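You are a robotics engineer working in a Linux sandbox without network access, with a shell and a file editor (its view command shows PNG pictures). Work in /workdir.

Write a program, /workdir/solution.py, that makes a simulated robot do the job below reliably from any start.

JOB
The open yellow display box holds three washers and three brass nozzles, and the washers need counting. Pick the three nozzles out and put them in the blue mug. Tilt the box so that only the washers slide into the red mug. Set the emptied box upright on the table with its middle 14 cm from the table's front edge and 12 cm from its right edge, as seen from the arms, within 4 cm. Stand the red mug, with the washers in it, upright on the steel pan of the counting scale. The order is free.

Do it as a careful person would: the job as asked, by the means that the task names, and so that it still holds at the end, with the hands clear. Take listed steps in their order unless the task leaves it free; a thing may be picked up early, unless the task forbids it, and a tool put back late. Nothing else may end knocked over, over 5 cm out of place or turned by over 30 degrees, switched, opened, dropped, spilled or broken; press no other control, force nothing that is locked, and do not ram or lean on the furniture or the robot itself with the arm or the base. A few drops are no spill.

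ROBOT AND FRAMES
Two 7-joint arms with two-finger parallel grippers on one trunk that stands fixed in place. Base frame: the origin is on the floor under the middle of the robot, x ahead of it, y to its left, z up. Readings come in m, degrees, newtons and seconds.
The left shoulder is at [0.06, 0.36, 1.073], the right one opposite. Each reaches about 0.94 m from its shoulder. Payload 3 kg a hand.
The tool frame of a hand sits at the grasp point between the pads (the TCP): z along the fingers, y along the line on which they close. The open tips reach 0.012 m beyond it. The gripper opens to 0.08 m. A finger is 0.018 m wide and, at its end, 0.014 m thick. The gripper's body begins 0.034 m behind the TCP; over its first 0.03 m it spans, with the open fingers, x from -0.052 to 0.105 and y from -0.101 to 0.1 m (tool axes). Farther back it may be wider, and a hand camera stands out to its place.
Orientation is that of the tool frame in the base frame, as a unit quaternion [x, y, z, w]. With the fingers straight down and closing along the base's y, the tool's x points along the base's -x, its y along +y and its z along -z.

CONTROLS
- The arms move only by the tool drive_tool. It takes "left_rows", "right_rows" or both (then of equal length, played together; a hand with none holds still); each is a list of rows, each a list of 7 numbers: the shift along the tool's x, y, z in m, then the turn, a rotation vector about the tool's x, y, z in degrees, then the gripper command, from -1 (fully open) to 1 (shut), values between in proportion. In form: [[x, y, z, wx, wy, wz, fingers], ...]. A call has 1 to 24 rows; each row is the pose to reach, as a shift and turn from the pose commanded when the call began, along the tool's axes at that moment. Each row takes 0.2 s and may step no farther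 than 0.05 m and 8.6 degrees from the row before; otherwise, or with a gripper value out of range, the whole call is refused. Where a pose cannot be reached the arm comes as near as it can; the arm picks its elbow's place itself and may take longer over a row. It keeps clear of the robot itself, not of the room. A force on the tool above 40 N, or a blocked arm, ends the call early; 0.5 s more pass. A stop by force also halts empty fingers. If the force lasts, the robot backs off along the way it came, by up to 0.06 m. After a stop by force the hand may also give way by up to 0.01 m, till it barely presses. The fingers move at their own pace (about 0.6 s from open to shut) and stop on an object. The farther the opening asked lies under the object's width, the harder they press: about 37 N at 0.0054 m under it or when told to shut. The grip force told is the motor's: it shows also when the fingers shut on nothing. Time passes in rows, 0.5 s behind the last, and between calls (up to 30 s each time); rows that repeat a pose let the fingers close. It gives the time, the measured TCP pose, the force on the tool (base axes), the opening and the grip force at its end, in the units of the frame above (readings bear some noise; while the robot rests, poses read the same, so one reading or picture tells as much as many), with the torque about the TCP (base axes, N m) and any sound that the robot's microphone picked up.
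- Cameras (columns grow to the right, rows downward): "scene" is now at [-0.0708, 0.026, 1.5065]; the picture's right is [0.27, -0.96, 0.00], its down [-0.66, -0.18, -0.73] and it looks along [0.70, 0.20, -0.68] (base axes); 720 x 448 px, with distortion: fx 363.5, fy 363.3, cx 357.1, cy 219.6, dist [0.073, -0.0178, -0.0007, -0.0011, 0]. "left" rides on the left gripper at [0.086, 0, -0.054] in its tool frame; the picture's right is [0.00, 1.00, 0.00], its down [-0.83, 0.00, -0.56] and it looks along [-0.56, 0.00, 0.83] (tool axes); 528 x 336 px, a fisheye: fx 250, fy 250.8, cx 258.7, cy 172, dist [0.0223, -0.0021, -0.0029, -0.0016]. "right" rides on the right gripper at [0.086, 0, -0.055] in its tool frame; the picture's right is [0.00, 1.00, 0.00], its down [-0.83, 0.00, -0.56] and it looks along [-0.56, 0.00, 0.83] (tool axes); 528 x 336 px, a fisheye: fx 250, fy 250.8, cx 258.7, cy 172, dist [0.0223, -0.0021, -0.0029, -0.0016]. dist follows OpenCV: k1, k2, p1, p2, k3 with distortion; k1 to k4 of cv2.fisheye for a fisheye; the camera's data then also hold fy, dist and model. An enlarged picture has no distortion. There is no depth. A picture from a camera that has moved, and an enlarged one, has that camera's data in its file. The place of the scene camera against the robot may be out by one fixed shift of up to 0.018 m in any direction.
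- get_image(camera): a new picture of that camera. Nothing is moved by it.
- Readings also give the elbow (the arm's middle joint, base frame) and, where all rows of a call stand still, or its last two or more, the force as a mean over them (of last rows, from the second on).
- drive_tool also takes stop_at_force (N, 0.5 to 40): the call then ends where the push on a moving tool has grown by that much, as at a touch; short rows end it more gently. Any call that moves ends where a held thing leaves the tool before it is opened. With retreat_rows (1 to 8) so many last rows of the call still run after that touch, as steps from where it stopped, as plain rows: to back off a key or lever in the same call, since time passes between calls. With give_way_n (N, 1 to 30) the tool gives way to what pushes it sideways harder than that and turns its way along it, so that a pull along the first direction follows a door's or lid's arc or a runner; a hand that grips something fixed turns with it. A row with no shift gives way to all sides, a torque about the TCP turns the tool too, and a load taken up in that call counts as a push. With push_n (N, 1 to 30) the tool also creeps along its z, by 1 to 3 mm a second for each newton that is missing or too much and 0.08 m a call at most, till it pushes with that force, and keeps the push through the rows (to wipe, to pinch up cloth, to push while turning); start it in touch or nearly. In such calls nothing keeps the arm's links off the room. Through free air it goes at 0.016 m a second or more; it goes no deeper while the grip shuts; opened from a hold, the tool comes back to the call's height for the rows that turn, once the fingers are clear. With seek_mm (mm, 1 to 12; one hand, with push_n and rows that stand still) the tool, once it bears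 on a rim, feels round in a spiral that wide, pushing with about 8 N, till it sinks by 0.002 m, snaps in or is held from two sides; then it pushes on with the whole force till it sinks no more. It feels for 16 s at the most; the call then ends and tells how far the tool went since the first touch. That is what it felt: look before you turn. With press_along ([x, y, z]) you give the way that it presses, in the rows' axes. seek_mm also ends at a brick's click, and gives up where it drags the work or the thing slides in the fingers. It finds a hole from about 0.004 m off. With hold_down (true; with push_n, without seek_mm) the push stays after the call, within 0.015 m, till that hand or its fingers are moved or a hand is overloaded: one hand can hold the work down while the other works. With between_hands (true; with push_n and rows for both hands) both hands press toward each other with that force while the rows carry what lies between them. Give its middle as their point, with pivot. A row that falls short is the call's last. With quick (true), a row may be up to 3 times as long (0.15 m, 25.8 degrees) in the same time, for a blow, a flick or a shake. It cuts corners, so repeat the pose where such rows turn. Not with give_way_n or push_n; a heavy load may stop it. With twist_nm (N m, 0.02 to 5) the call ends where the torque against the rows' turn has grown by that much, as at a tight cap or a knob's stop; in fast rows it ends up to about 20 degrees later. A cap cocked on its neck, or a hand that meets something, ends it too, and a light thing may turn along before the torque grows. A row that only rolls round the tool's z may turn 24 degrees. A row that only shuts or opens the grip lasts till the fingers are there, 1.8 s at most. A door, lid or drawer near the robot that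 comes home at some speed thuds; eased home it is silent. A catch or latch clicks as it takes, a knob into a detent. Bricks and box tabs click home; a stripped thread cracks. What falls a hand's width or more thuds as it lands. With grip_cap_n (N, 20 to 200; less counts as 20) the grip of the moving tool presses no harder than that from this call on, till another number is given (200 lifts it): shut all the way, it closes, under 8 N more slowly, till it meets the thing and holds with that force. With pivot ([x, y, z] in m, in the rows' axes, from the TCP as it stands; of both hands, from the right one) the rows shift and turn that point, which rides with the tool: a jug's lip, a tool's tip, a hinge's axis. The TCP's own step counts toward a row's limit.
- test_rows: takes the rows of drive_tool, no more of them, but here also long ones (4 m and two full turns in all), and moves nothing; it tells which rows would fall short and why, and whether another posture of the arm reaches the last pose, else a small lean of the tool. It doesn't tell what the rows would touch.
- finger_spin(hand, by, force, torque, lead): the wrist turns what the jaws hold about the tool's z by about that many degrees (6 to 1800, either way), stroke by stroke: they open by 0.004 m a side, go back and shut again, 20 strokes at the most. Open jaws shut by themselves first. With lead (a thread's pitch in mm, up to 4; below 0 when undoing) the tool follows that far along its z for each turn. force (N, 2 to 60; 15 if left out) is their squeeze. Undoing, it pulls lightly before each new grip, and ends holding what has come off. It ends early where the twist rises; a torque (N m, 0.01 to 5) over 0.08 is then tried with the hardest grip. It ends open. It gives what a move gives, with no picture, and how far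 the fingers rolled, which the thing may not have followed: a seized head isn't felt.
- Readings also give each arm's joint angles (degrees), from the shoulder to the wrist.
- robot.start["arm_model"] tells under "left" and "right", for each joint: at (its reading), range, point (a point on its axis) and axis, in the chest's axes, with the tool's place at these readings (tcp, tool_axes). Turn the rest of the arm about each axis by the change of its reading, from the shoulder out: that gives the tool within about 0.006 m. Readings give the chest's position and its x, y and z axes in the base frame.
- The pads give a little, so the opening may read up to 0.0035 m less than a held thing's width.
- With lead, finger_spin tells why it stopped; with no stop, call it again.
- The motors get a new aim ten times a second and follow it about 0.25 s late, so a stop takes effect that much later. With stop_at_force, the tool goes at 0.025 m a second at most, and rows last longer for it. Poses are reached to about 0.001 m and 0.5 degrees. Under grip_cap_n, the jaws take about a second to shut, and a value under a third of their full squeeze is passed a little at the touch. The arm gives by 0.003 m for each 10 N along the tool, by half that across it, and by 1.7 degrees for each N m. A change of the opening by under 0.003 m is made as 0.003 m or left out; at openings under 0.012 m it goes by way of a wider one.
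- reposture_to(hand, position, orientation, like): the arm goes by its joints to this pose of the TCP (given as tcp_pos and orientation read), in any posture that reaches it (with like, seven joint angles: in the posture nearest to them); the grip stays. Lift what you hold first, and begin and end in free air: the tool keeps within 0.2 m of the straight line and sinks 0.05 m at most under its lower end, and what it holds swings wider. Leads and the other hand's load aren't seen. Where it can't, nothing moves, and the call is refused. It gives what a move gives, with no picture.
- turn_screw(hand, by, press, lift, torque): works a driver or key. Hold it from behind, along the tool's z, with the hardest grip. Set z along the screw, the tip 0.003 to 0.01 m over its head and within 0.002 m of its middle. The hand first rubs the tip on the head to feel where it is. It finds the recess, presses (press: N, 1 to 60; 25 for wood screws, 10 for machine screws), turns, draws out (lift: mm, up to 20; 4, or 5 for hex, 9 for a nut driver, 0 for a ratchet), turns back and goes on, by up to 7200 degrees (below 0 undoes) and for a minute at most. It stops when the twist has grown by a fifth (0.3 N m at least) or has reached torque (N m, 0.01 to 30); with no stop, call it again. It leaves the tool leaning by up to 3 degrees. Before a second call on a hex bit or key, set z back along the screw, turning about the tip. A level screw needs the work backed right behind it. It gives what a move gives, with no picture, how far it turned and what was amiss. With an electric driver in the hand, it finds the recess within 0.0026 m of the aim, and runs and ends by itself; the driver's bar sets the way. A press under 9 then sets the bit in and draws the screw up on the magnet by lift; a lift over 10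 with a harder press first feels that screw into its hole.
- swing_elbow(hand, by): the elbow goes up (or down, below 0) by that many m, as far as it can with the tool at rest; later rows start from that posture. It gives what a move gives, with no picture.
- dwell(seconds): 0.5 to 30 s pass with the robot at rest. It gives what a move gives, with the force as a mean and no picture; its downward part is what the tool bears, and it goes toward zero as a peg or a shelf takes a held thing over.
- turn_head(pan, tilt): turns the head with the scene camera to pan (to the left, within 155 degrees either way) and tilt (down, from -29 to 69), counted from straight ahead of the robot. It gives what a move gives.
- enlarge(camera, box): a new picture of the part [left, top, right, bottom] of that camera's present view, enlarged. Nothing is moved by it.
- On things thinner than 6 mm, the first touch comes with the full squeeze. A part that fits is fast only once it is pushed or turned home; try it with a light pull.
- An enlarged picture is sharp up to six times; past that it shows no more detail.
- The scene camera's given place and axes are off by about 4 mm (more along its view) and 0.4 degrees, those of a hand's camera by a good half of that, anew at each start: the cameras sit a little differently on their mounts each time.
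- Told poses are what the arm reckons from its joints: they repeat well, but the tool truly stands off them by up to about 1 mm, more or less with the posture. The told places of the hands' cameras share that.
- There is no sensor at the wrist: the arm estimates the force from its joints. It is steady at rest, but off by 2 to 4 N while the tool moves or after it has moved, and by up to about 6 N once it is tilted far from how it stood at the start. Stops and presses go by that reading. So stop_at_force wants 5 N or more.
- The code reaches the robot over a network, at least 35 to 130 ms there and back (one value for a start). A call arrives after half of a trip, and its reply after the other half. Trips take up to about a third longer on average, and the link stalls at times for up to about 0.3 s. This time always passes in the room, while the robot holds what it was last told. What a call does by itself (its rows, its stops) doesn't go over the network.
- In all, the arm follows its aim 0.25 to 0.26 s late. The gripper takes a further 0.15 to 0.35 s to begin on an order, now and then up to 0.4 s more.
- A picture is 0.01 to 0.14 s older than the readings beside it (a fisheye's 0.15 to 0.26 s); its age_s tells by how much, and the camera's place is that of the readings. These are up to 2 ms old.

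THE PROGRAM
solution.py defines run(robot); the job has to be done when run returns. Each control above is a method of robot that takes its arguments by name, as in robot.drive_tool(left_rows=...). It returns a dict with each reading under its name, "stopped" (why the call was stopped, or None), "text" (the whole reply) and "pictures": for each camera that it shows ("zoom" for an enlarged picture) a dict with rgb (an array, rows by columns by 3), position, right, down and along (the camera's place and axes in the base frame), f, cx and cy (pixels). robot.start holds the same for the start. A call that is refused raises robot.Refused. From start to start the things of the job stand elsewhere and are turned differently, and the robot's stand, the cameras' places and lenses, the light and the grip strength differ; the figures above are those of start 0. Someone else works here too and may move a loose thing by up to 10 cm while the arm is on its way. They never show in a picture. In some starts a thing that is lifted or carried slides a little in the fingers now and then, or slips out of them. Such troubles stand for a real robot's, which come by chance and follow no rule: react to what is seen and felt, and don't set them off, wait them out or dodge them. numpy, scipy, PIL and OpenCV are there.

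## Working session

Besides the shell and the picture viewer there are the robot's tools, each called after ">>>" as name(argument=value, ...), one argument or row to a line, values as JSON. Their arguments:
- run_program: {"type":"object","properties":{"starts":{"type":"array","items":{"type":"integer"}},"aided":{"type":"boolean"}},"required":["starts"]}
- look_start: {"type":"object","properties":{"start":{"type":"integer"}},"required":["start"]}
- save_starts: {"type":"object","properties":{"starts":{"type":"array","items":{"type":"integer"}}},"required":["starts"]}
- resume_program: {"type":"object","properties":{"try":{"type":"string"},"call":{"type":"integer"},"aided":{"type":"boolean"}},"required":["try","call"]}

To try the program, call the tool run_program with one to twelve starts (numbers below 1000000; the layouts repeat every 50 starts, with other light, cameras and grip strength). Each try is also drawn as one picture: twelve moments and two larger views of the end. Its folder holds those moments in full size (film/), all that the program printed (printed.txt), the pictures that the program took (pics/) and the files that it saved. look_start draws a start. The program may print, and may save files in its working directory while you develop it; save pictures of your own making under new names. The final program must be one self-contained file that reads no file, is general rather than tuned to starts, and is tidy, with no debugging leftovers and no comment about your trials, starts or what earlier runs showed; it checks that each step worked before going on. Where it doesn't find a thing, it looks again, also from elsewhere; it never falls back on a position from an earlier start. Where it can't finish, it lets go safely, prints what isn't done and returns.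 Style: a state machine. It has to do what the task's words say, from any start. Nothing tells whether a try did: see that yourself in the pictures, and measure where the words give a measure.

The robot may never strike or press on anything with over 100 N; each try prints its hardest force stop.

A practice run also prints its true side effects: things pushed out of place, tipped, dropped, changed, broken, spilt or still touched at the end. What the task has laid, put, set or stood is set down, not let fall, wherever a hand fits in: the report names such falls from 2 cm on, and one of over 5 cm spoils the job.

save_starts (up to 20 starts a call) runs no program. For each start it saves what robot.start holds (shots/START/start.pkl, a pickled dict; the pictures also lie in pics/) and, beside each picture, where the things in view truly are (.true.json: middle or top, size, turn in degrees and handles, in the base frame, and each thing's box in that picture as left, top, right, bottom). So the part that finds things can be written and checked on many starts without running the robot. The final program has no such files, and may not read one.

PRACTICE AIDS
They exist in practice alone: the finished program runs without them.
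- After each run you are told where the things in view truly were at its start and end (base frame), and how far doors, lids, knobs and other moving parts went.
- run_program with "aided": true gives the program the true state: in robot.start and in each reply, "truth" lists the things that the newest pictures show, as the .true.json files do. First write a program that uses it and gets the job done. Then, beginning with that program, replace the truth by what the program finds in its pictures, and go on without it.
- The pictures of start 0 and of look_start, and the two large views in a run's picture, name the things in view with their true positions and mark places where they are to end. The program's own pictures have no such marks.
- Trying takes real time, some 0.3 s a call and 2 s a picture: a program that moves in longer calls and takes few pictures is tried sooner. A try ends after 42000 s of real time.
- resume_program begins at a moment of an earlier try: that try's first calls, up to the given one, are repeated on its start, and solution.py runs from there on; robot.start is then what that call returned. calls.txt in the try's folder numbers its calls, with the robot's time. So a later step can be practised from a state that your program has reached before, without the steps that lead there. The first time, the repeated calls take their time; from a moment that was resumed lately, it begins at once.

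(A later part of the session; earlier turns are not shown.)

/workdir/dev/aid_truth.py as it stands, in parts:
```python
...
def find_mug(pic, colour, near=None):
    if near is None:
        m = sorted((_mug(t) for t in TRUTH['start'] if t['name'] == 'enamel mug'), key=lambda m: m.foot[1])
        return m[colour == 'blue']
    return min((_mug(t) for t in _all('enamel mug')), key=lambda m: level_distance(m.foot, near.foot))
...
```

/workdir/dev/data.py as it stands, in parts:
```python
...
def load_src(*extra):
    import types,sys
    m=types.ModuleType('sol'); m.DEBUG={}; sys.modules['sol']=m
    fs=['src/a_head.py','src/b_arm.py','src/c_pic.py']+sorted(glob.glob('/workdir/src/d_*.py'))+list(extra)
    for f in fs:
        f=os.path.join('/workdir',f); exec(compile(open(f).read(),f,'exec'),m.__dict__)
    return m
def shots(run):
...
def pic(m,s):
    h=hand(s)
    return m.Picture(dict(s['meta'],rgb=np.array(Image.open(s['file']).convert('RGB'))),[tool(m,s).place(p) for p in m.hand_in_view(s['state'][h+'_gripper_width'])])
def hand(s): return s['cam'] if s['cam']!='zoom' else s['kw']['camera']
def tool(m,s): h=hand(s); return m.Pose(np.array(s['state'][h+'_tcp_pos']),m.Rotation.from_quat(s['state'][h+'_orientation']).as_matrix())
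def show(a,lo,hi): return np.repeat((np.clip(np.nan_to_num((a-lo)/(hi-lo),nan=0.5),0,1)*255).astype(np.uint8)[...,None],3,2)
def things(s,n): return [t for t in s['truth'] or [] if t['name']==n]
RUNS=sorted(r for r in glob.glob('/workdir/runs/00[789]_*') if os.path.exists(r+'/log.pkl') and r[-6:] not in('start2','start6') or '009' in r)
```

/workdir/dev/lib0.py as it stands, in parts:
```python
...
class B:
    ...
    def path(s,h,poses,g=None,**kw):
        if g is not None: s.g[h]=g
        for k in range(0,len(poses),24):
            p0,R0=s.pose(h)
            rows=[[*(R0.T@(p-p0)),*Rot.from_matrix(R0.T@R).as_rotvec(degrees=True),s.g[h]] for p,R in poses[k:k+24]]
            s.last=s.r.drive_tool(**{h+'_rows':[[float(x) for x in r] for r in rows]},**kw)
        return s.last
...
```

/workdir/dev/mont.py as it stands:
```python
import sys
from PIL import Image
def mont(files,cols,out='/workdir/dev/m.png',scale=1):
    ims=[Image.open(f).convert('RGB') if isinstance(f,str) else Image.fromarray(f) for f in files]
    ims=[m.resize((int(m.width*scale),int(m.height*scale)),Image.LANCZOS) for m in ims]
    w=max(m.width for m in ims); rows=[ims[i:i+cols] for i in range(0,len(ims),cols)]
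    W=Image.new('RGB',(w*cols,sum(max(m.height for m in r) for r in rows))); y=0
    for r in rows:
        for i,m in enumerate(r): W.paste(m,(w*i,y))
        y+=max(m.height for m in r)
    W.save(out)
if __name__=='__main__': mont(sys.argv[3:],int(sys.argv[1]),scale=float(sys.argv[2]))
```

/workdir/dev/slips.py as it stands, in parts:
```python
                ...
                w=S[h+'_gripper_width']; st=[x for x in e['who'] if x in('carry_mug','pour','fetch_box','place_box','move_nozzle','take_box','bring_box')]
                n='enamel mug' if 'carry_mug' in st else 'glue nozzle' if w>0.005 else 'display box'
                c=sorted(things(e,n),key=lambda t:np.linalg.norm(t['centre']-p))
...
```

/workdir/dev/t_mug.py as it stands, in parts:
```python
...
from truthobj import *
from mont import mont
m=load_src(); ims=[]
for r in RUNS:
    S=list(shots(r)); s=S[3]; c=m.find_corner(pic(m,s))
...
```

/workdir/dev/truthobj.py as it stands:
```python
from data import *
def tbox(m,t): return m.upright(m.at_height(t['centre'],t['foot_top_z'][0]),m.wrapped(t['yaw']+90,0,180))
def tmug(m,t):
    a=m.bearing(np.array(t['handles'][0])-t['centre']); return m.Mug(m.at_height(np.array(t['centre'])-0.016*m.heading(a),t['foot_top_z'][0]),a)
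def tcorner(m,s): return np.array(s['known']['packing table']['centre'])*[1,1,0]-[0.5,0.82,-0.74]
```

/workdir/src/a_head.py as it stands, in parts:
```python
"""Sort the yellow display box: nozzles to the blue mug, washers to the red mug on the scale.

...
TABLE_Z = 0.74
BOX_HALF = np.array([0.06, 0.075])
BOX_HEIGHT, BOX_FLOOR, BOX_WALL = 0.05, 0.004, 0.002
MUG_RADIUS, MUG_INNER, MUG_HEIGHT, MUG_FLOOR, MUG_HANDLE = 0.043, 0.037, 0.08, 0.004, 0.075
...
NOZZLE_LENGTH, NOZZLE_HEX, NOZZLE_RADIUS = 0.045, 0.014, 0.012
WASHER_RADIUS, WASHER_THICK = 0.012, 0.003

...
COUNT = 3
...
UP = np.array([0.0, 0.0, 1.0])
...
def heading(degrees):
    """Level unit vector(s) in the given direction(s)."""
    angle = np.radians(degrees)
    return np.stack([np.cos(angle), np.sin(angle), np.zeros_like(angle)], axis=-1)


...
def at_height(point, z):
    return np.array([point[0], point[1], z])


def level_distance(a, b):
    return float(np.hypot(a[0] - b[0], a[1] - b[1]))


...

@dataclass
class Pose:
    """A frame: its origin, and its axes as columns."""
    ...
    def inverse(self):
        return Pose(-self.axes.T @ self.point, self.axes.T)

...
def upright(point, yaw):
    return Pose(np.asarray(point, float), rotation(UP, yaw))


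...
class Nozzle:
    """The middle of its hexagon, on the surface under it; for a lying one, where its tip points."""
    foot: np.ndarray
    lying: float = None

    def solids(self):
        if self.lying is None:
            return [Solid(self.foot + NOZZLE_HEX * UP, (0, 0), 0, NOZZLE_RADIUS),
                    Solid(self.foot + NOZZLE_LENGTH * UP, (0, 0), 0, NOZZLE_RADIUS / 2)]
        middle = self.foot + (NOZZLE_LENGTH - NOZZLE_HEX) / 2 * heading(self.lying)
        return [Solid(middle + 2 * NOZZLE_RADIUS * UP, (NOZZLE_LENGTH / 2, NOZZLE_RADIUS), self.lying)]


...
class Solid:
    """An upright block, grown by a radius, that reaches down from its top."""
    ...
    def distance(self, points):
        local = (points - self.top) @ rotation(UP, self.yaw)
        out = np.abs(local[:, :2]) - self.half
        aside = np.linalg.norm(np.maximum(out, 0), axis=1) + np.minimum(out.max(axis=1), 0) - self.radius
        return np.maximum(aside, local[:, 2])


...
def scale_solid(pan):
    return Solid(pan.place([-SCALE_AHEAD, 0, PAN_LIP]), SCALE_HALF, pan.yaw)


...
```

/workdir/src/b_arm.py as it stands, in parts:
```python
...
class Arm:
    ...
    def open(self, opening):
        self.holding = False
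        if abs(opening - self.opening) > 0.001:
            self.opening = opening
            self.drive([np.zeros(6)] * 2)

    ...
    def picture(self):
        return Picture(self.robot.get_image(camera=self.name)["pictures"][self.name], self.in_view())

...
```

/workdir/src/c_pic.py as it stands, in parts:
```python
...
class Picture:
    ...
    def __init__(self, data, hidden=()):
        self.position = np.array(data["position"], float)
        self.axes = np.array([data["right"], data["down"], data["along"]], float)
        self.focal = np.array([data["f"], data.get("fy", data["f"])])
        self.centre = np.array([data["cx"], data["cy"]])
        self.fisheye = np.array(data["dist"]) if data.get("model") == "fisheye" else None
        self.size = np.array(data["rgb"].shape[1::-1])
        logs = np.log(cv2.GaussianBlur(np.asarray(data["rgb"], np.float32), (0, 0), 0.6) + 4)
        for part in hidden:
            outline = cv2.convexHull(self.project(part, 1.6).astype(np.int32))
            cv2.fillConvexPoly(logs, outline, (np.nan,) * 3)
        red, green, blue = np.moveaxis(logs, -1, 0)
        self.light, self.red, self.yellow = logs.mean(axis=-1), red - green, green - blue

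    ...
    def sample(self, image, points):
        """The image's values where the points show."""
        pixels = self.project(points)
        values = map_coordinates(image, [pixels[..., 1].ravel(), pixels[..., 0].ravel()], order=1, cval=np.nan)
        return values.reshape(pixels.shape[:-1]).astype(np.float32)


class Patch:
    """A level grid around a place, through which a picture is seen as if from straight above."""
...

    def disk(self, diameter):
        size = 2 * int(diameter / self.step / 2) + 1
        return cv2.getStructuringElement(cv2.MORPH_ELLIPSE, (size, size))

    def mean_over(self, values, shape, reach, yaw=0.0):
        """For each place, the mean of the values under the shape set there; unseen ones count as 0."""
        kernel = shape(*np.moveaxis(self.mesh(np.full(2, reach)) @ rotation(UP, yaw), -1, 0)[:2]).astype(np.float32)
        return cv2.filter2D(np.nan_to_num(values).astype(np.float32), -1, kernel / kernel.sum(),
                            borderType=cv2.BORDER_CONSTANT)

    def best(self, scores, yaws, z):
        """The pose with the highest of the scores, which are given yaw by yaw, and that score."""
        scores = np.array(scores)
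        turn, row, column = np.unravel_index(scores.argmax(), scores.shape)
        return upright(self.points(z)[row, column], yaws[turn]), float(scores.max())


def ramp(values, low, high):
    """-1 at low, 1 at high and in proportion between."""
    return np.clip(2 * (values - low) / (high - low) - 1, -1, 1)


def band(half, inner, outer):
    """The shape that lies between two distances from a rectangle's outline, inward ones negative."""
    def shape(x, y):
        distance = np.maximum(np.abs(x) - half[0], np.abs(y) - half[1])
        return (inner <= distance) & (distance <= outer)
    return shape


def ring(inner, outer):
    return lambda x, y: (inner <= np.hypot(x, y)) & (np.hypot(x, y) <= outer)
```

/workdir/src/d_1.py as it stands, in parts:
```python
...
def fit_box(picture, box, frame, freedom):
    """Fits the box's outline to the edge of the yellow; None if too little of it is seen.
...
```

View /workdir/dev/m.png

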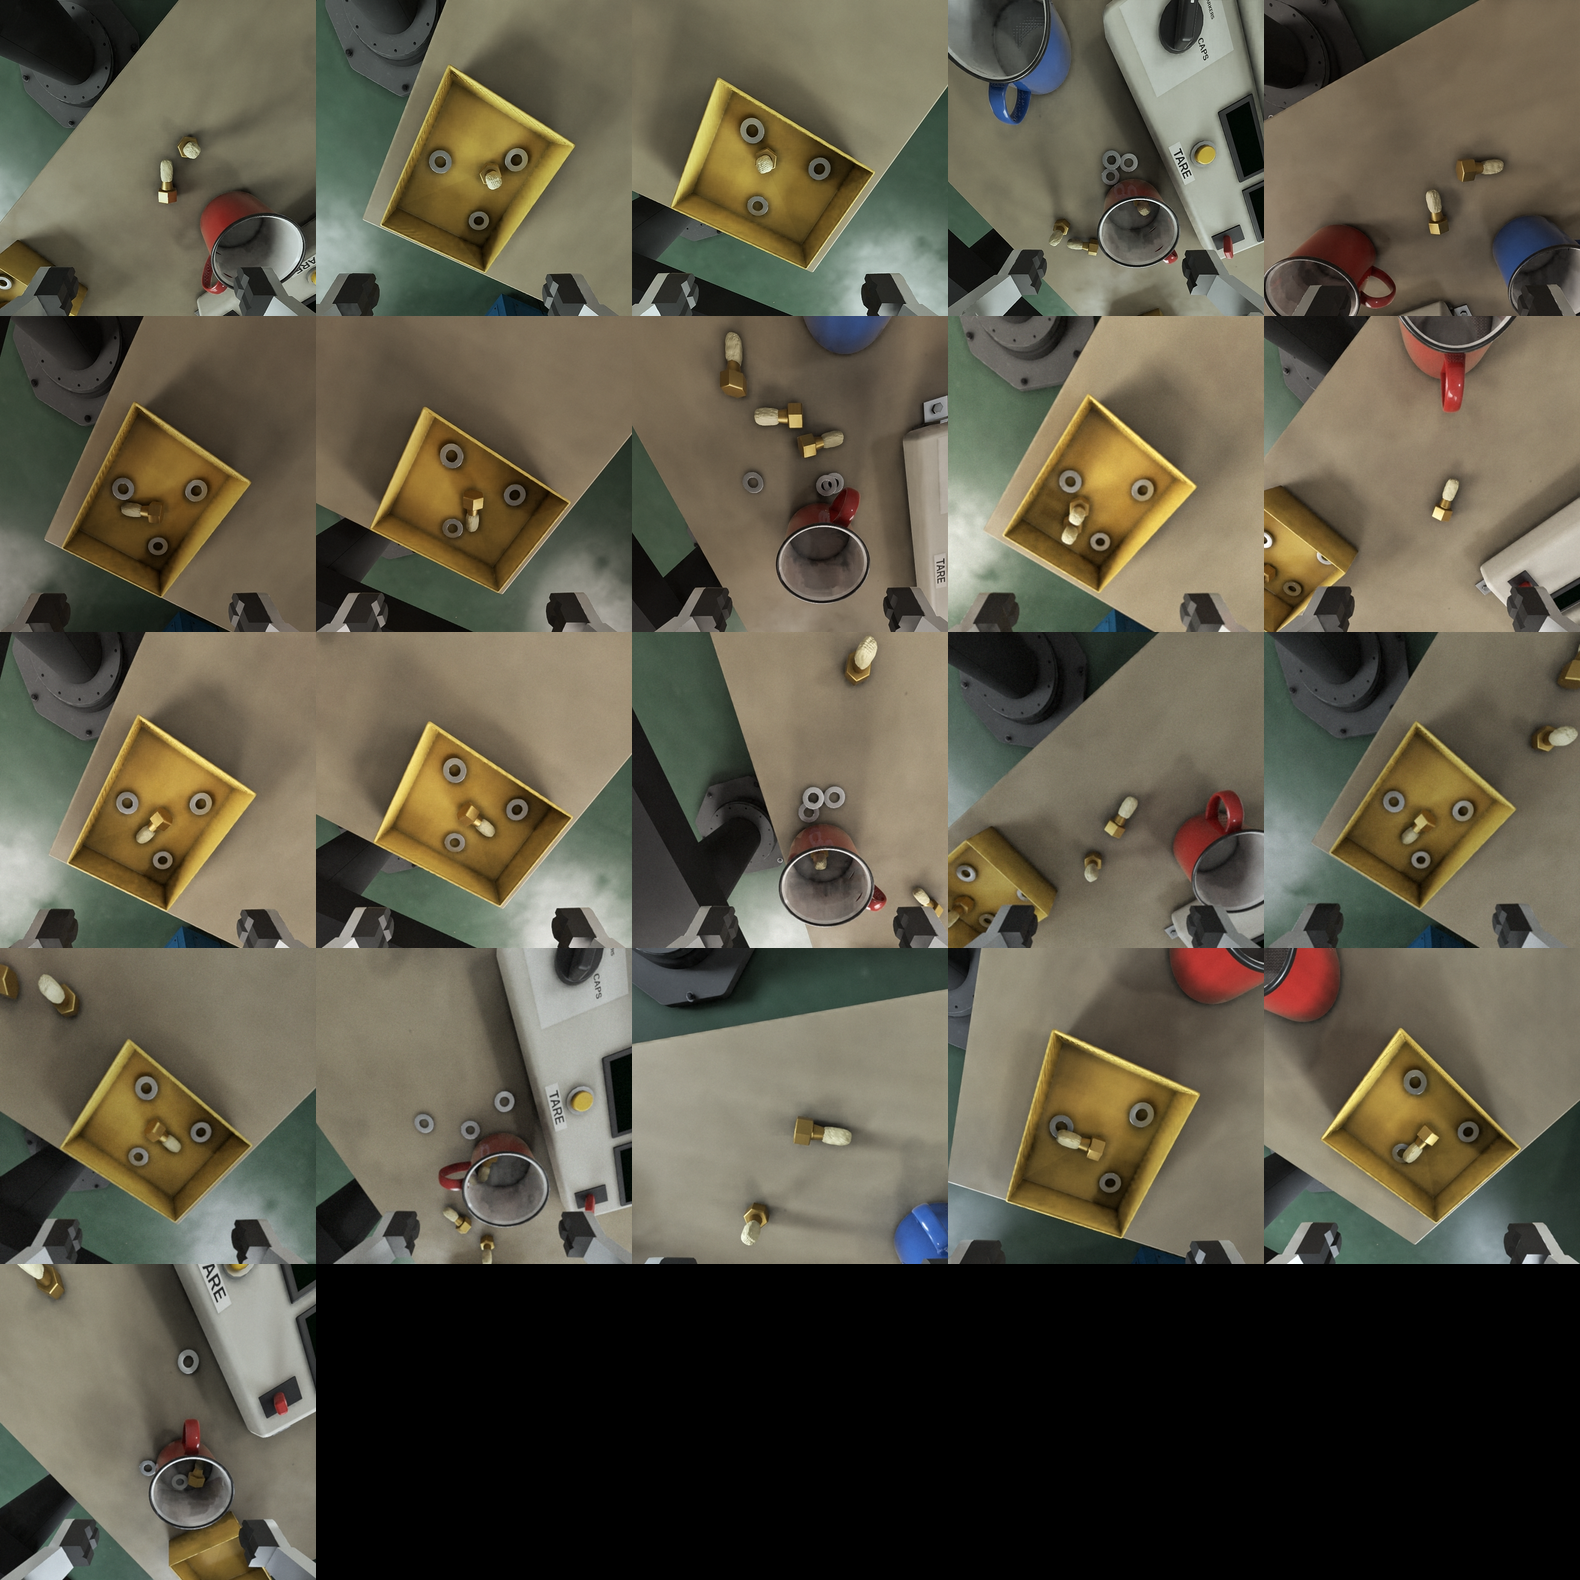

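```bash
cd /workdir; cat > src/d_3.py <<'E'
def nozzle_scores(picture, patch, floor, ways):
    """For each place, how well a nozzle's pale tip fits there, with its brass hexagon under or beside it."""
    blue = np.nan_to_num(picture.light - (picture.red + 2 * picture.yellow) / 3)
    size = 2 * int(0.013 * picture.focal[0] / np.linalg.norm(picture.position - patch.middle)) + 1
    raised = cv2.morphologyEx(blue, cv2.MORPH_TOPHAT, cv2.getStructuringElement(cv2.MORPH_ELLIPSE, (size, size)))
    pale = np.minimum(ramp(raised, 0.1, 0.3), ramp(picture.yellow, 0.7, 0.45))
    brass = ramp(picture.yellow, 0.3, 0.55)
    edges = np.minimum(np.hypot(*np.gradient(picture.light)) * size / 3, 1)

    def view(image, z):
        return picture.sample(image, patch.points(floor + z))

    def mean(values, shape, yaw=0.0):
        return patch.mean_over(values, shape, 0.04, yaw)

    tip = np.mean([view(pale, NOZZLE_GRIP + z) for z in (-0.005, 0, 0.005)], axis=0)
    scores = [np.minimum(mean(tip, ring(0, 0.005)), 0.5 + mean(view(brass, 0.01), ring(0.007, 0.011)))
              - 0.3 * mean(tip, ring(0.007, 0.012))]
    tip, brass, edges = (view(image, NOZZLE_LYING) for image in (pale, brass, edges))
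    for way in ways:
        hexagon = block(-NOZZLE_GRIP, NOZZLE_HEX - NOZZLE_GRIP, 0.009)
        scores.append(np.minimum(mean(tip, block(-0.009, 0.009, 0.004), way), 0.3 + mean(brass, hexagon, way))
                      - 0.3 * mean(tip, band((0.01, 0.005), 0.002, 0.007), way)
                      + 0.3 * (mean(edges, block(-NOZZLE_GRIP - 0.002, -0.014, 0.013), way) - 0.5))
    return scores


def find_nozzles(pictures, middle, half, floor):
    """The nozzles on that floor which show at the same place in two of the pictures."""
    patch = Patch(middle, half, 0.001)
    ways = np.arange(0, 360, 10.0)
    scores = np.sort([nozzle_scores(picture, patch, floor, ways) for picture in pictures], axis=0)[-2:]
    scores = 0.75 * scores[0] + 0.25 * scores[1]
    nozzles = []
    DEBUG['n'] = []
    for _ in range(COUNT + 1):
        pose, row, column = np.unravel_index(scores.argmax(), scores.shape)
        DEBUG['n'].append(float(scores.max()))
        if scores.max() < 0.7:
            break
        place = patch.points(floor)[row, column]
        nozzles.append(Nozzle(place, ways[pose - 1] if pose else None))
        scores[:, np.linalg.norm(patch.points(floor) - place, axis=-1) < 0.016] = 0
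    return nozzles


def find_washers(picture, middle, half, floor):
    """The places of the washers that lie flat on that floor, by their outer and inner edges."""
    patch = Patch(middle, half, 0.0006)
    points = patch.points(floor + WASHER_THICK)
    slopes = np.array([np.gradient(cv2.GaussianBlur(picture.sample(image, points), (0, 0), 1))
                       for image in (picture.light, picture.yellow)])
    scores = np.zeros((2, *points.shape[:2]))
    for way in np.arange(0, 180, 15.0):
        across, along = (np.hypot(*np.tensordot(heading(turn)[:2], slopes, (0, 1))) for turn in (way, way + 90))
        edge = np.tanh((across - 1.5 * along) / 0.03)
        for score, radius in zip(scores, (WASHER_RADIUS, WASHER_RADIUS / 2)):
            score += patch.mean_over(edge, lambda x, y: ring(radius - 0.0007, radius + 0.0007)(x, y)
                                     & (np.abs(y) < 0.15 * np.abs(x)), 0.014, way) / 12
    scores = scores.min(axis=0)
    washers = []
    DEBUG['w'] = []
    for _ in range(COUNT + 1):
        place, score = patch.best([scores], [0], floor)
        DEBUG['w'].append(score)
        if score < 0.3:
            break
        washers.append(place.point)
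        scores[np.linalg.norm(points - place.point, axis=-1) < 0.005] = 0
    return washers


def camera_shift(pictures, tools, box):
    """How far the camera sits off its place, in tool axes, from where the box shows from different sides."""
    fits = [fit_box(picture, box, box, np.array([0.02, 0.02, 0.02, 0, 0, 20])) for picture in pictures]
    if not all(fits):
        return None
    terms = np.vstack([np.c_[np.eye(3)[:, :2], -tool.axes] for tool in tools])
    return np.linalg.lstsq(terms, np.concatenate([fit.point - TABLE_Z * UP for fit in fits]), rcond=None)[0][2:]


E
python - <<'E'
s=open('/workdir/src/a_head.py').read()
s=s.replace("WASHER_RADIUS,","NOZZLE_GRIP, NOZZLE_LYING = 0.034, 0.009\nWASHER_RADIUS,",1)
open('/workdir/src/a_head.py','w').write(s)
s=open('/workdir/src/c_pic.py').read()
s=s.replace("def ring(",'''def block(first, last, half_width):
    return lambda x, y: (first <= x) & (x <= last) & (np.abs(y) <= half_width)


def ring(''')
open('/workdir/src/c_pic.py','w').write(s)
E
cat > dev/t_noz.py <<'E'
import sys,time; sys.path.insert(0,'/workdir/dev')
from truthobj import *
m=load_src(); kind=sys.argv[1]
for r in sorted(glob.glob('/workdir/runs/010_*')):
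    S=list(shots(r)); S=[s for s in S if 'two' in s['who']]
    W=S[0::2]; Z=S[1::2]; t=tbox(m,things(W[0],'display box')[0])
    e=m.camera_shift([pic(m,s) for s in W[:2]],[tool(m,s) for s in W[:2]],t)
    print(r[-7:],'shift',(e*1000).round(1))
    for k in range(0,len(W)-1,2):
        pair=(Z if kind=='z' else W)[k:k+2]; P=[pic(m,s) for s in pair]
        for p,s in zip(P,pair): p.position+=tool(m,s).axes@e
        z=Z[k]['meta']; mid=np.array(z['position'])+np.array(z['along'])*(0.74-z['position'][2])/z['along'][2]
        inbox=m.level_distance(mid,t.point)<0.05; floor=0.744 if inbox else 0.74
        t0=time.time(); N=m.find_nozzles(P,mid,0.085 if inbox else 0.12,floor); dt=time.time()-t0
        T=[x for x in things(pair[0],'glue nozzle') if np.abs(np.subtract(x['centre'],mid))[:2].max()<(0.075 if inbox else 0.11)]
        line=f"  {k} {'box' if inbox else 'tab'} true {[x['tilt'] for x in T]} {np.round(m.DEBUG['n'],2)}"
        for n in N:
            c=n.foot if n.lying is None else n.foot-0.0115*m.heading(n.lying)
            x=min(things(pair[0],'glue nozzle'),key=lambda x:m.level_distance(x['centre'],c))
            line+=f" {'S' if n.lying is None else 'L'}{x['tilt']}{((c-x['centre'])[:2]*1000).round().astype(int)}"
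        T=[x for x in things(pair[0],'washer') if np.abs(np.subtract(x['centre'],mid))[:2].max()<(0.075 if inbox else 0.11)]
        line+=f" | w{len(T)}"
        for p in P:
            w=m.find_washers(p,mid,0.085 if inbox else 0.12,floor); line+=f" {np.round(m.DEBUG['w'],2)}"+''.join('!' for x in w if min([m.level_distance(x,y['centre']) for y in things(pair[0],'washer')]+[1])>0.006)
        print(line.replace('0.','.'))
print(dt)
E
python dev/t_noz.py z
```

```text
start15 shift [-3.2  2.8 -3.2]
  0 box true [0, 0, 0] [1.06 1.05 1.05 .85] S0[ 0 -4] S0[ 0 -1] S0[ 1 -3] L0[ 39 -12] | w3 [1.   1.   1.   .34]! [1.   1.   1.   .45]!
  2 tab true [0] [.68] | w0 [.42 .19]! [.23]
  4 tab true [0, 90] [.91 .72 .62] L90[-3  2] S90[  9 -11] | w0 [.37 .22]! [.26]
  6 box true [0] [.98 .88 .87 .8 ] S0[ 2 -4] L0[-63 -12] L0[ 14 -67] L0[11 12] | w2 [1.   1.   .54 .27] [1.   1.   .55 .43]!
  8 tab true [0] [.3] | w3 [.81 .8  .65 .28] [.85 .77 .68 .37]!
start16 shift [-0.4  1.7 -1.4]
  0 box true [0, 0, 0] [1.08 1.06 1.05 .85] S0[ 0 -4] S0[ 0 -1] S0[ 0 -4] L0[ 44 -11] | w3 [1.   1.   1.   .36]! [1.   1.   1.   .35]!
  2 tab true [105] [1.26 .24] L105[-1 -3] | w0 [.2] [.18]
  4 tab true [105, 90] [1.28 1.17 .47] L105[2 2] L90[ 0 -2] | w0 [.37 .25]! [.27]
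  6 box true [105] [1.24 .98 .9  .78] L105[ 0 -2] L105[-15  11] L105[ 37 -43] L105[46 35] | w3 [1.   1.   1.   .24] [1.   1.   1.   .31]
  8 tab true [90, 105] [1.25 1.2  .4 ] L105[ 2 -3] L90[ 0 -1] | w3 [.99 .51 .45 .39]! [.93 .63 .42 .35]!
start17 shift [-1.8  1.3  1.1]
  0 box true [0, 0, 0] [1.04 1.01 1.   .99] S0[ 0 -1] S0[ 1 -5] L0[ 44 -13] S0[ 2 -3] | w3 [1.   1.   1.   .44]! [1.   1.   1.   .38]!
  2 tab true [90] [1.13 .61] L90[ 3 -1] | w0 [.18] [.3]
  4 box true [0, 0] [1.06 1.03 1.   .87] L0[ 48 -11] L0[-10  11] S0[-1 -3] L0[-16   5] | w3 [1.   1.   1.   .42]! [1.   1.   1.   .26]
start18 shift [-0.1 -2.6 -4.2]
  0 box true [0, 0, 0] [1.03 1.02 .99 .93] S0[ 1 -3] S0[0 0] S0[ 2 -3] L0[ 37 -11] | w3 [1.   1.   .98 .38]! [1.   1.   1.   .43]!
  2 tab true [0] [.64] | w0 [.17] [.36 .18]!
  4 tab true [90] [1.03 .62] L90[0 5] | w0 [.23] [.25]
  6 box true [105] [1.25 .98 .96 .83] L105[ 0 -1] L105[-21  12] L105[ 42 -40] L105[41 38] | w3 [1.   1.   .92 .44]! [1.   1.   .97 .47]!
  8 tab true [0] [.29] | w3 [.88 .87 .67 .35] [.96 .89 .65 .25]
start19 shift [ 3.6 -0.1 -5.9]
  0 box true [0, 0, 0] [1.03 1.   .98 .94] L0[ 49 -10] S0[2 1] S0[1 1] L0[-26   5] | w3 [1.   1.   1.   .43]! [1.   1.   1.   .37]!
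  2 tab true [0] [.98 .95 .93 .68] L0[38 50] L0[-25   9] L0[22 52] | w1 [.88 .32 .27] [.73 .34 .27]!
  4 tab true [0, 90] [1.21 .74 .28] L90[1 1] S0[ 1 -3] | w0 [.36 .26]! [.45 .29]!
  6 box true [105] [1.23 1.07 1.   .9 ] L105[-1 -2] L105[ 42 -35] L105[-24   6] L105[38 36] | w3 [1.   1.   1.   .33]! [1.   1.   1.   .46]!
  8 tab true [90] [.34] | w2 [1.   1.   .75 .5 ]! [1.   .99 .71 .3 ]
start20 shift [-2.9 -0.4  0.8]
  0 box true [0, 0, 0] [1.02 .96 .93 .93] S0[0 1] S0[-1  1] L0[ 36 -12] L0[-28   5] | w3 [1.   1.   1.   .35]! [1.   1.   1.   .31]!
  2 tab true [0] [.37] | w0 [.18] [.23]
  4 tab true [0, 90] [1.25 .25] L90[2 1] | w0 [.38 .26]! [.41 .27]!
  6 box true [90] [1.11 .97 .86 .85] L90[-2 -2] L90[ 51 -46] L90[-10   9] L90[ 58 -33] | w2 [1.   .79 .64 .21] [1.   .81 .42 .19]
  8 tab true [90] [.95 .9  .79 .47] L90[-2 -4] L90[-26 -15] L90[-21  -4] | w3 [.99 .89 .87 .27] [1.   .91 .67 .25]
0.9394631385803223
```

```bash
cd /workdir; python - <<'E'
s=open('/workdir/src/d_3.py').read()
a=s.index("    size = 2 * int"); b=s.index("    brass = ramp")
s=s[:a]+'''    scale = picture.focal[0] / np.linalg.norm(picture.position - at_height(patch.middle, floor))
    raised = cv2.morphologyEx(blue, cv2.MORPH_TOPHAT, disk(0.03 * scale))
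    pale = np.nan_to_num(np.minimum(ramp(raised, 0.08, 0.25), ramp(picture.yellow, 0.75, 0.5)), nan=-1)
    pale = cv2.morphologyEx(cv2.GaussianBlur(pale, (0, 0), 0.0006 * scale), cv2.MORPH_OPEN, disk(0.0085 * scale))
    DEBUG['pale'] = pale
'''+s[b:]
s=s.replace("* size / 3, 1)","* 0.008 * scale, 1)").replace("if score < 0.3:","if score < 0.58:")
open('/workdir/src/d_3.py','w').write(s)
s=open('/workdir/src/c_pic.py').read()
a=s.index("    def disk("); b=s.index("    def mean_over")
s=s[:a]+s[b:]
s=s.replace("def ramp(",'''def disk(diameter):
    return cv2.getStructuringElement(cv2.MORPH_ELLIPSE, (2 * int(diameter / 2) + 1,) * 2)


def ramp(''')
open('/workdir/src/c_pic.py','w').write(s)
s=open('/workdir/dev/t_noz.py').read()
s=s.replace("        for p in P:\n","        if k and len(sys.argv)>2: ims+=[pair[1]['file'],show(m.DEBUG['pale'],-1,1)]\n        for p in P[:0]:\n").replace("kind=sys.argv[1]","kind=sys.argv[1]; ims=[]")+"from mont import mont\nif ims: mont(ims[:40],8,scale=0.37)\n"
open('/workdir/dev/t_noz.py','w').write(s)
E
python dev/t_noz.py z 1
```

```text
start15 shift [-3.2  2.8 -3.2]
  0 box true [0, 0, 0] [1.05 1.04 1.04 .07] S0[-1 -1] S0[ 0 -3] S0[ 2 -3] | w3
  2 tab true [0] [.61] | w0
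  4 tab true [0, 90] [.91 .73 .64] L90[-3  0] S90[  9 -11] | w0
  6 box true [0] [.97 .31] S0[ 1 -5] | w2
  8 tab true [0] [.25] | w3
start16 shift [-0.4  1.7 -1.4]
  0 box true [0, 0, 0] [1.08 1.07 1.05 .37] S0[ 0 -1] S0[ 1 -4] S0[0 0] | w3
  2 tab true [105] [1.24 .33] L105[-1 -3] | w0
  4 tab true [105, 90] [1.26 1.2  .47] L105[1 1] L90[ 1 -2] | w0
  6 box true [105] [1.24 .37] L105[ 0 -2] | w3
  8 tab true [90, 105] [1.21 1.19 .9  .38] L105[ 2 -3] L90[ 0 -1] L105[ -9 -11] | w3
start17 shift [-1.8  1.3  1.1]
  0 box true [0, 0, 0] [1.03 1.   .96 .57] S0[1 0] S0[ 1 -1] S0[ 0 -4] | w3
  2 tab true [90] [1.13 .61] L90[2 0] | w0
  4 box true [0, 0] [.99 .82 .77 .64] S0[ 1 -1] S0[-2 -7] L0[ 47 -61] | w3
start18 shift [-0.1 -2.6 -4.2]
  0 box true [0, 0, 0] [1.03 1.01 .97 .09] S0[1 1] S0[ 1 -3] S0[ 2 -3] | w3
  2 tab true [0] [.68] | w0
  4 tab true [90] [1.02 .6 ] L90[0 5] | w0
  6 box true [105] [1.24 .48] L105[ 0 -1] | w3
  8 tab true [0] [.27] | w3
start19 shift [ 3.6 -0.1 -5.9]
  0 box true [0, 0, 0] [.99 .99 .89 .7 ] S0[1 2] S0[1 1] S0[1 2] | w3
  2 tab true [0] [.72 .56] S0[ 1 -1] | w1
  4 tab true [0, 90] [1.2  .76 .32] L90[1 1] S0[ 1 -3] | w0
  6 box true [105] [1.22 .76 .75 .73] L105[-1 -2] L105[-24   6] L105[ 41 -27] L105[19 56] | w3
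  8 tab true [90] [.19] | w2
start20 shift [-2.9 -0.4  0.8]
  0 box true [0, 0, 0] [1.   .98 .89 .61] S0[0 2] S0[-1  1] S0[-1  1] | w3
  2 tab true [0] [.27] | w0
  4 tab true [0, 90] [1.25 .2 ] L90[2 1] | w0
  6 box true [90] [1.12 .54] L90[-3 -2] | w2
  8 tab true [90] [.96 .62] L90[-2 -5] | w3
0.9242360591888428
```

View /workdir/dev/m.png

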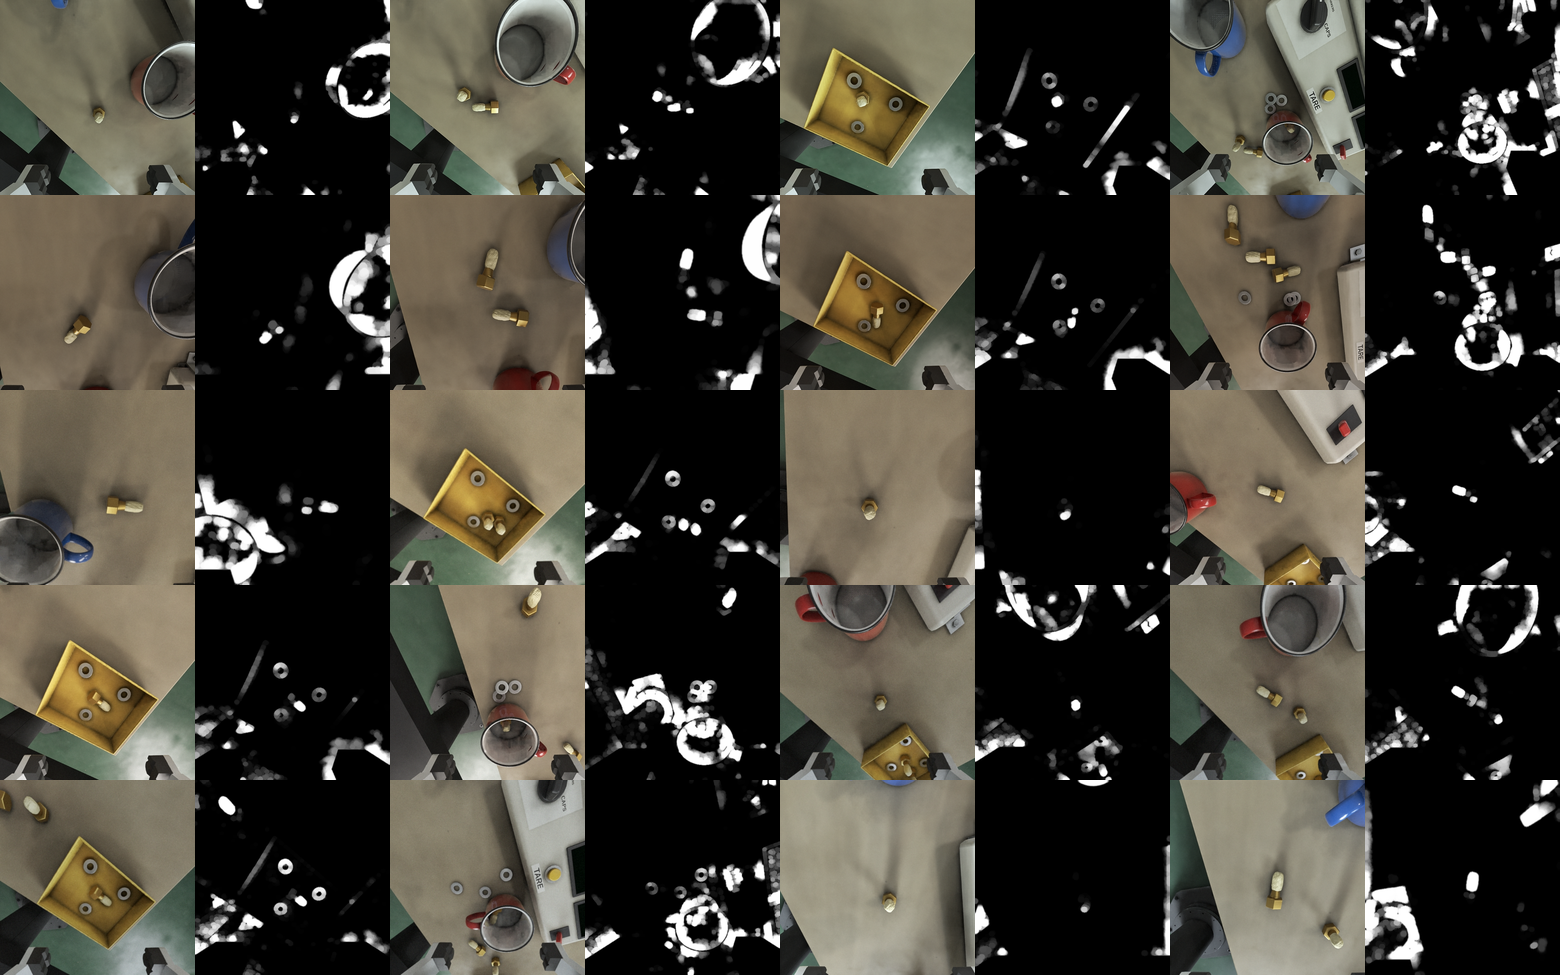

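```bash
cd /workdir; python - <<'E'
s=open('/workdir/src/d_3.py').read()
b=s.index("def find_washers")
s='''# What shows where on a nozzle, from the middle of its tip: (cue, height, shape, weight).
UPRIGHT_TIP, LYING_TIP = ring(0, 0.005), block(-0.009, 0.009, 0.004)
LYING_HEXAGON = block(-NOZZLE_GRIP, NOZZLE_HEX - NOZZLE_GRIP, 0.009)
LYING_FLANKS = band((0.01, 0.005), 0.002, 0.007)
NOZZLE_IN_BOX = ([("not yellow", NOZZLE_GRIP, UPRIGHT_TIP, 1), ("not yellow", NOZZLE_GRIP, ring(0.008, 0.013), -0.4)],
                 [("not yellow", NOZZLE_LYING, LYING_TIP, 0.9), ("not yellow", NOZZLE_LYING, LYING_FLANKS, -0.4),
                  ("edges", NOZZLE_LYING, block(-NOZZLE_GRIP - 0.002, -0.014, 0.013), 0.15)])
NOZZLE_ON_TABLE = ([("yellow", 0.01, ring(0, 0.0105), 0.9), ("yellow", 0.01, ring(0.016, 0.021), -0.5),
                    ("yellow", NOZZLE_GRIP, UPRIGHT_TIP, -0.4), ("bright", NOZZLE_GRIP, UPRIGHT_TIP, 0.2)],
                   [("yellow", NOZZLE_LYING, LYING_HEXAGON, 0.7), ("yellow", NOZZLE_LYING, LYING_FLANKS, -0.2),
                    ("bright", NOZZLE_LYING, LYING_TIP, 0.6), ("bright", NOZZLE_LYING, LYING_FLANKS, -0.1)])


def nozzle_cues(picture, spot):
    """Images from -1 to 1 of what sets a nozzle off from the box's floor or from the table."""
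    scale = picture.focal[0] / np.linalg.norm(picture.position - spot)
    light = np.nan_to_num(picture.light)
    pale = cv2.GaussianBlur(np.nan_to_num(ramp(picture.yellow, 0.72, 0.5), nan=-1), (0, 0), 0.0005 * scale)
    raised = cv2.morphologyEx(light, cv2.MORPH_TOPHAT, disk(0.03 * scale))
    DEBUG['pale'] = cv2.morphologyEx(pale, cv2.MORPH_OPEN, disk(0.0098 * scale))
    return {"yellow": ramp(picture.yellow - np.nanmedian(picture.yellow), 0.12, 0.3),
            "not yellow": cv2.morphologyEx(pale, cv2.MORPH_OPEN, disk(0.0098 * scale)),
            "bright": np.minimum(ramp(raised, 0.05, 0.25), ramp(picture.yellow, 0.7, 0.45)),
            "edges": ramp(np.hypot(*np.gradient(picture.light)) * scale, 0, 100)}


def find_nozzles(pictures, patch, floor, looks, possible):
    """The nozzles on that floor which show at the same place in two of the pictures.

    possible(points) tells where a part of one can be at all.
    """
    ways = np.arange(0, 360, 10.0)
    places = patch.points(floor)
    scores = []
    for picture in pictures:
        cues = nozzle_cues(picture, at_height(patch.middle, floor))
        views = {(cue, z): picture.sample(cues[cue], patch.points(floor + z)) for cue, z, _, _ in sum(looks, [])}
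        scores.append([sum(weight * patch.mean_over(views[cue, z], shape, 0.04, way) for cue, z, shape, weight in look)
                       for look, way in [(looks[0], 0)] + [(looks[1], way) for way in ways]])
    second, first = np.sort(scores, axis=0)[-2:]
    scores = (0.75 * second + 0.25 * first) * possible(places)
    scores[1:] *= [possible(places - (NOZZLE_GRIP - 0.003) * heading(way)) for way in ways]
    nozzles = []
    DEBUG['n'] = [float(scores.max())]
    while len(nozzles) < COUNT and scores.max() > 0.8:
        pose, row, column = np.unravel_index(scores.argmax(), scores.shape)
        nozzle = Nozzle(places[row, column], ways[pose - 1] if pose else None)
        nozzles.append(nozzle)
        tip, hexagon = (np.linalg.norm(places - part, axis=-1) for part in (nozzle.foot, nozzle.hexagon))
        scores[:, (tip < 0.014) | (hexagon < 0.014)] = 0
        for score, way in zip(scores[1:], ways):
            score[np.linalg.norm(places - 0.027 * heading(way) - nozzle.hexagon, axis=-1) < 0.016] = 0
        DEBUG['n'].append(float(scores.max()))
    return nozzles


def nozzles_in_box(pictures, box):
    def inside(points):
        return (np.abs(box.inverse().place(points)[..., :2]) < BOX_HALF - 0.006).all(axis=-1)
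    return find_nozzles(pictures, Patch(box.point, 0.11, 0.001), TABLE_Z + BOX_FLOOR, NOZZLE_IN_BOX, inside)


def nozzles_on_table(pictures, middle, solids):
    def free(points):
        flat = points.reshape(-1, 3)
        return np.min([solid.distance(flat) for solid in solids], axis=0).reshape(points.shape[:-1]) > 0.002
    return find_nozzles(pictures, Patch(middle, 0.16, 0.0013), TABLE_Z, NOZZLE_ON_TABLE, free)


'''+s[b:]
open('/workdir/src/d_3.py','w').write(s)
s=open('/workdir/src/a_head.py').read()
a=s.index('    """The middle of its hexagon'); b=s.index("@dataclass\nclass Solid")
s=s[:a]+'''    """The place under the middle of its tip; for a lying one, also the way the tip points."""
    foot: np.ndarray
    lying: float = None

    @property
    def tip(self):
        return self.foot + (NOZZLE_GRIP if self.lying is None else NOZZLE_LYING) * UP

    @property
    def hexagon(self):
        return self.foot if self.lying is None else self.foot - (NOZZLE_GRIP - NOZZLE_HEX / 2) * heading(self.lying)

    def solids(self):
        if self.lying is None:
            return [Solid(self.foot + NOZZLE_HEX * UP, (0, 0), 0, NOZZLE_RADIUS),
                    Solid(self.foot + NOZZLE_LENGTH * UP, (0, 0), 0, NOZZLE_RADIUS / 2)]
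        return [Solid(self.hexagon + 2 * NOZZLE_RADIUS * UP, (NOZZLE_HEX / 2, NOZZLE_RADIUS), self.lying),
                Solid(self.tip + NOZZLE_RADIUS / 2 * UP, (NOZZLE_RADIUS, NOZZLE_RADIUS / 2), self.lying)]


'''+s[b:]
open('/workdir/src/a_head.py','w').write(s)
s=open('/workdir/dev/t_noz.py').read()
s=s.replace("N=m.find_nozzles(P,mid,0.085 if inbox else 0.12,floor);","N=m.nozzles_in_box(P,t) if inbox else m.nozzles_on_table(P,mid,[m.Solid(t.place([0,0,.05]),m.BOX_HALF,t.yaw),m.scale_solid(m.upright(pair[0]['known']['scale pan']['top'],0))]+[x for g in things(pair[0],'enamel mug') for x in tmug(m,g).solids()]);")
s=s.replace("(0.075 if inbox else 0.11)]\n        line=f\"  {k}","(0.075 if inbox else 0.15)]\n        line=f\"  {k}").replace('line+=f" | w{len(T)}"','pass')
open('/workdir/dev/t_noz.py','w').write(s)
E
python dev/t_noz.py z > /tmp/z.txt; python dev/t_noz.py w >/tmp/w.txt; paste -d'|' /tmp/z.txt <(cut -d']' -f2- /tmp/w.txt)
```

```text
start15 shift [-3.2  2.8 -3.2]|
  0 box true [0, 0, 0] [1.3  1.27 1.19 .3 ] S0[ 0 -2] S0[ 0 -3] S0[ 0 -3]| [1.27 1.23 1.16 .64] S0[ 0 -2] S0[ 0 -2] S0[ 0 -3]
  2 tab true [0] [1.09 .65] S0[0 1]| [1.06 .59] S0[0 1]
  4 tab true [0, 90] [1.11 1.   .58] L90[-2  2] S0[0 0]| [1.06 .98 .54] L90[-2  2] S0[0 0]
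  6 box true [0] [1.27 .  ] S0[ 1 -2]| [1.26 .  ] S0[ 0 -2]
  8 tab true [0, 90, 0] [1.53 1.42 .7 ] S90[10 -8] S0[4 2]| [1.49 1.41 .7 ] S90[ 9 -8] S0[3 1]
start16 shift [-0.4  1.7 -1.4]|
  0 box true [0, 0, 0] [1.31 1.27 1.18 .51] S0[ 0 -2] S0[ 1 -2] S0[1 0]| [1.3  1.25 1.15 .6 ] S0[ 0 -2] S0[ 0 -2] S0[1 1]
  2 tab true [105] [1.48 .6 ] L105[ 0 -3]| [1.32 .74] L105[ 1 -2]
  4 tab true [105, 90] [1.48 1.4  .72] L105[2 0] L90[ 0 -1]| [1.49 1.45 .78] L105[1 2] L90[ 0 -2]
  6 box true [105] [1.25 .13] L105[-1 -2]| [1.24 .59] L105[-1 -2]
  8 tab true [90, 105] [1.49 1.41 1.15 .73] L105[ 2 -2] L90[ 0 -2] L105[  3 -29]| [1.51 1.47 1.15 .71] L105[ 2 -2] L90[ 0 -2] S105[-4 -9]
start17 shift [-1.8  1.3  1.1]|
  0 box true [0, 0, 0] [1.25 1.22 1.13 .47] S0[ 0 -1] S0[ 1 -2] S0[ 1 -1]| [1.23 1.17 1.1  .66] S0[ 0 -1] S0[ 0 -1] S0[1 0]
  2 tab true [90] [1.35 .66] L90[4 0]| [1.45 .73] L90[2 0]
  4 box true [0, 0] [1.15 1.1  .37] S0[ 1 -2] S0[ 1 -3]| [1.13 1.06 .44] S0[ 0 -3] S0[ 0 -6]
start18 shift [-0.1 -2.6 -4.2]|
  0 box true [0, 0, 0] [1.27 1.23 1.15 .39] S0[ 0 -1] S0[ 1 -1] S0[ 1 -1]| [1.23 1.18 1.09 .88] S0[ 0 -1] S0[ 1 -2] S0[1 1]
  2 tab true [0] [1.12 .24] S0[2 0]| [1.11 .79] S0[ 2 -1]
  4 tab true [90] [1.24 .5 ] L90[0 4]| [1.2 .4] L90[0 4]
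  6 box true [105] [1.27 .03] L105[ 0 -1]| [1.24 .84 .84 .81] L105[ 0 -1] L105[34 63] L105[-24   1]
  8 tab true [0, 90, 0] [1.48 .79] S0[-1 -4]| [.72]
start19 shift [ 3.6 -0.1 -5.9]|
  0 box true [0, 0, 0] [1.21 1.19 1.14 .57] S0[ 1 -2] S0[ 1 -1] S0[1 2]| [1.14 1.1  1.1  1.01] S0[ 2 -2] S0[ 3 -1] S0[2 2]
  2 tab true [0, 0] [1.26 .58] S0[1 1]| [1.2  .58] S0[1 1]
  4 tab true [0, 90] [1.53 1.46 .66] S0[0 0] L90[0 1]| [1.48 1.41 .61] L90[0 1] S0[0 0]
  6 box true [105] [1.25 .75] L105[ 1 -4]| [1.18 1.02 .94 .93] L105[-1 -3] L105[ 30 -44] L105[34 60]
  8 tab true [90, 90] [1.6  1.38 .72] S90[  7 -14] S0[3 6]| [1.61 1.5  .72] S90[  7 -14] S0[3 6]
start20 shift [-2.9 -0.4  0.8]|
  0 box true [0, 0, 0] [1.22 1.18 1.14 .57] S0[ 1 -2] S0[ 0 -1] S0[0 2]| [1.2  1.16 1.08 .71] S0[ 0 -1] S0[ 0 -1] S0[0 3]
  2 tab true [0] [1.08 .26] S0[-1 -1]| [1.04 .25] S0[-1 -1]
  4 tab true [0, 90] [1.49 1.41 .57] L90[1 1] S0[-3  2]| [1.5  1.28 .67] L90[1 1] S0[-3  0]
  6 box true [90] [1.06 .63] L90[-2 -2]| [1.09 .81 .43] L90[-3 -2] S90[-5  7]
  8 tab true [90] [.84 .63] L90[  4 -87]| [.82 .76] L90[  4 -87]
1.9113726615905762|1.9067659378051758
```

```bash
cd /workdir; sed -i 's/scores.max() > 0.8:/scores.max() > 0.86:/' src/d_3.py; cat >> src/d_3.py <<'E'
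def brass_in(picture, mug):
    """The share of the mug's floor that nozzles cover, as seen from above."""
    patch = Patch(mug.foot, MUG_INNER, 0.001)
    yellow = picture.sample(picture.yellow, patch.points(mug.foot[2] + 0.025))
    inside = np.linalg.norm(patch.offsets, axis=-1) < MUG_INNER - 0.003
    return float(np.mean(yellow[inside] > np.nanpercentile(yellow[inside], 15) + 0.17))


E
cat > dev/t_in.py <<'E'
import sys,time; sys.path.insert(0,'/workdir/dev')
from truthobj import *
from mont import mont
m=load_src(); ims=[]
for r in RUNS:
    S=list(shots(r)); line=r[-7:]
    for k,s in enumerate(S):
        if s['cam']!='zoom' or hand(s)!='left': continue
        p=pic(m,s); G=[tmug(m,t) for t in things(s,'enamel mug')]; g=min(G,key=lambda g:m.level_distance(g.foot,p.position)) if G else None
        if g and m.level_distance(g.foot,p.position)<0.04:
            g=m.find_mug(pic(m,S[k-1]),'red',g) or g
            line+=f" b{m.brass_in(p,g):.2f}"
            if 'pour' in s['who']:
                w=m.find_washers(p,g.foot,0.045,0.744); line+=f" w{np.round(m.DEBUG['w'],2)} {[t['tilt'] for t in things(s,'washer')]}"; ims.append(s['file'])
        elif 'pour' in s['who']:
            w=m.find_washers(p,things(s,'display box')[0]['centre'],0.09,0.744); line+=f" box{np.round(m.DEBUG['w'],2)}"
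    print(line)
mont(ims,5,scale=0.55)
E
python dev/t_in.py
```

```text
_start0 b0.10 b0.21 b0.32 box[0.07] b0.00 w[0.99 0.18] [88, 0, 90]
_start1 b0.10 b0.20 b0.31 box[0.08] b0.00 w[0.45] [169, 169, 180]
_start3 b0.11 b0.20 b0.31 box[0.08] b0.00 w[0.46] [14, 9, 180]
_start4 b0.10 b0.20 b0.31 box[0.07] b0.00 w[0.92 0.56] [180, 180, 0]
_start5 b0.11 b0.21 box[0.08] b0.00 w[0.91 0.86 0.72 0.15] [173, 180, 180]
_start7 b0.10 b0.20 b0.31 box[0.08] b0.00 w[1.   1.   0.18] [90, 180, 180]
_start8 b0.10 b0.20 b0.30 box[0.07] b0.00 w[0.77 0.72 0.29] [72, 180, 172]
start10 b0.10 b0.20 b0.31 box[0.07] b0.00 w[0.86 0.49] [0, 180, 180]
start11 b0.10 b0.19 box[0.11] b0.00 w[0.97 0.81 0.72 0.22] [8, 180, 0]
start12 b0.09 b0.19 b0.29 box[0.07] b0.00 w[0.84 0.72 0.42] [172, 10, 0]
start13 b0.10 b0.20 b0.31 box[0.08] b0.00 w[0.93 0.59 0.42] [180, 180, 0]
start14 b0.10 b0.20 b0.31 box[0.05] b0.00 w[0.8  0.53] [170, 180, 10]
_start2 b0.10 b0.20 b0.38 box[0.08] b0.00 w[1.   1.   0.99 0.17] [0, 0, 180]
_start6 b0.10 b0.20 b0.30 box[0.06] b0.00 w[1.   0.85 0.15] [180, 90, 0]
_start9 b0.10 b0.20 b0.31 box[0.07] b0.00 w[0.98 0.73 0.15] [0, 69, 180]
```

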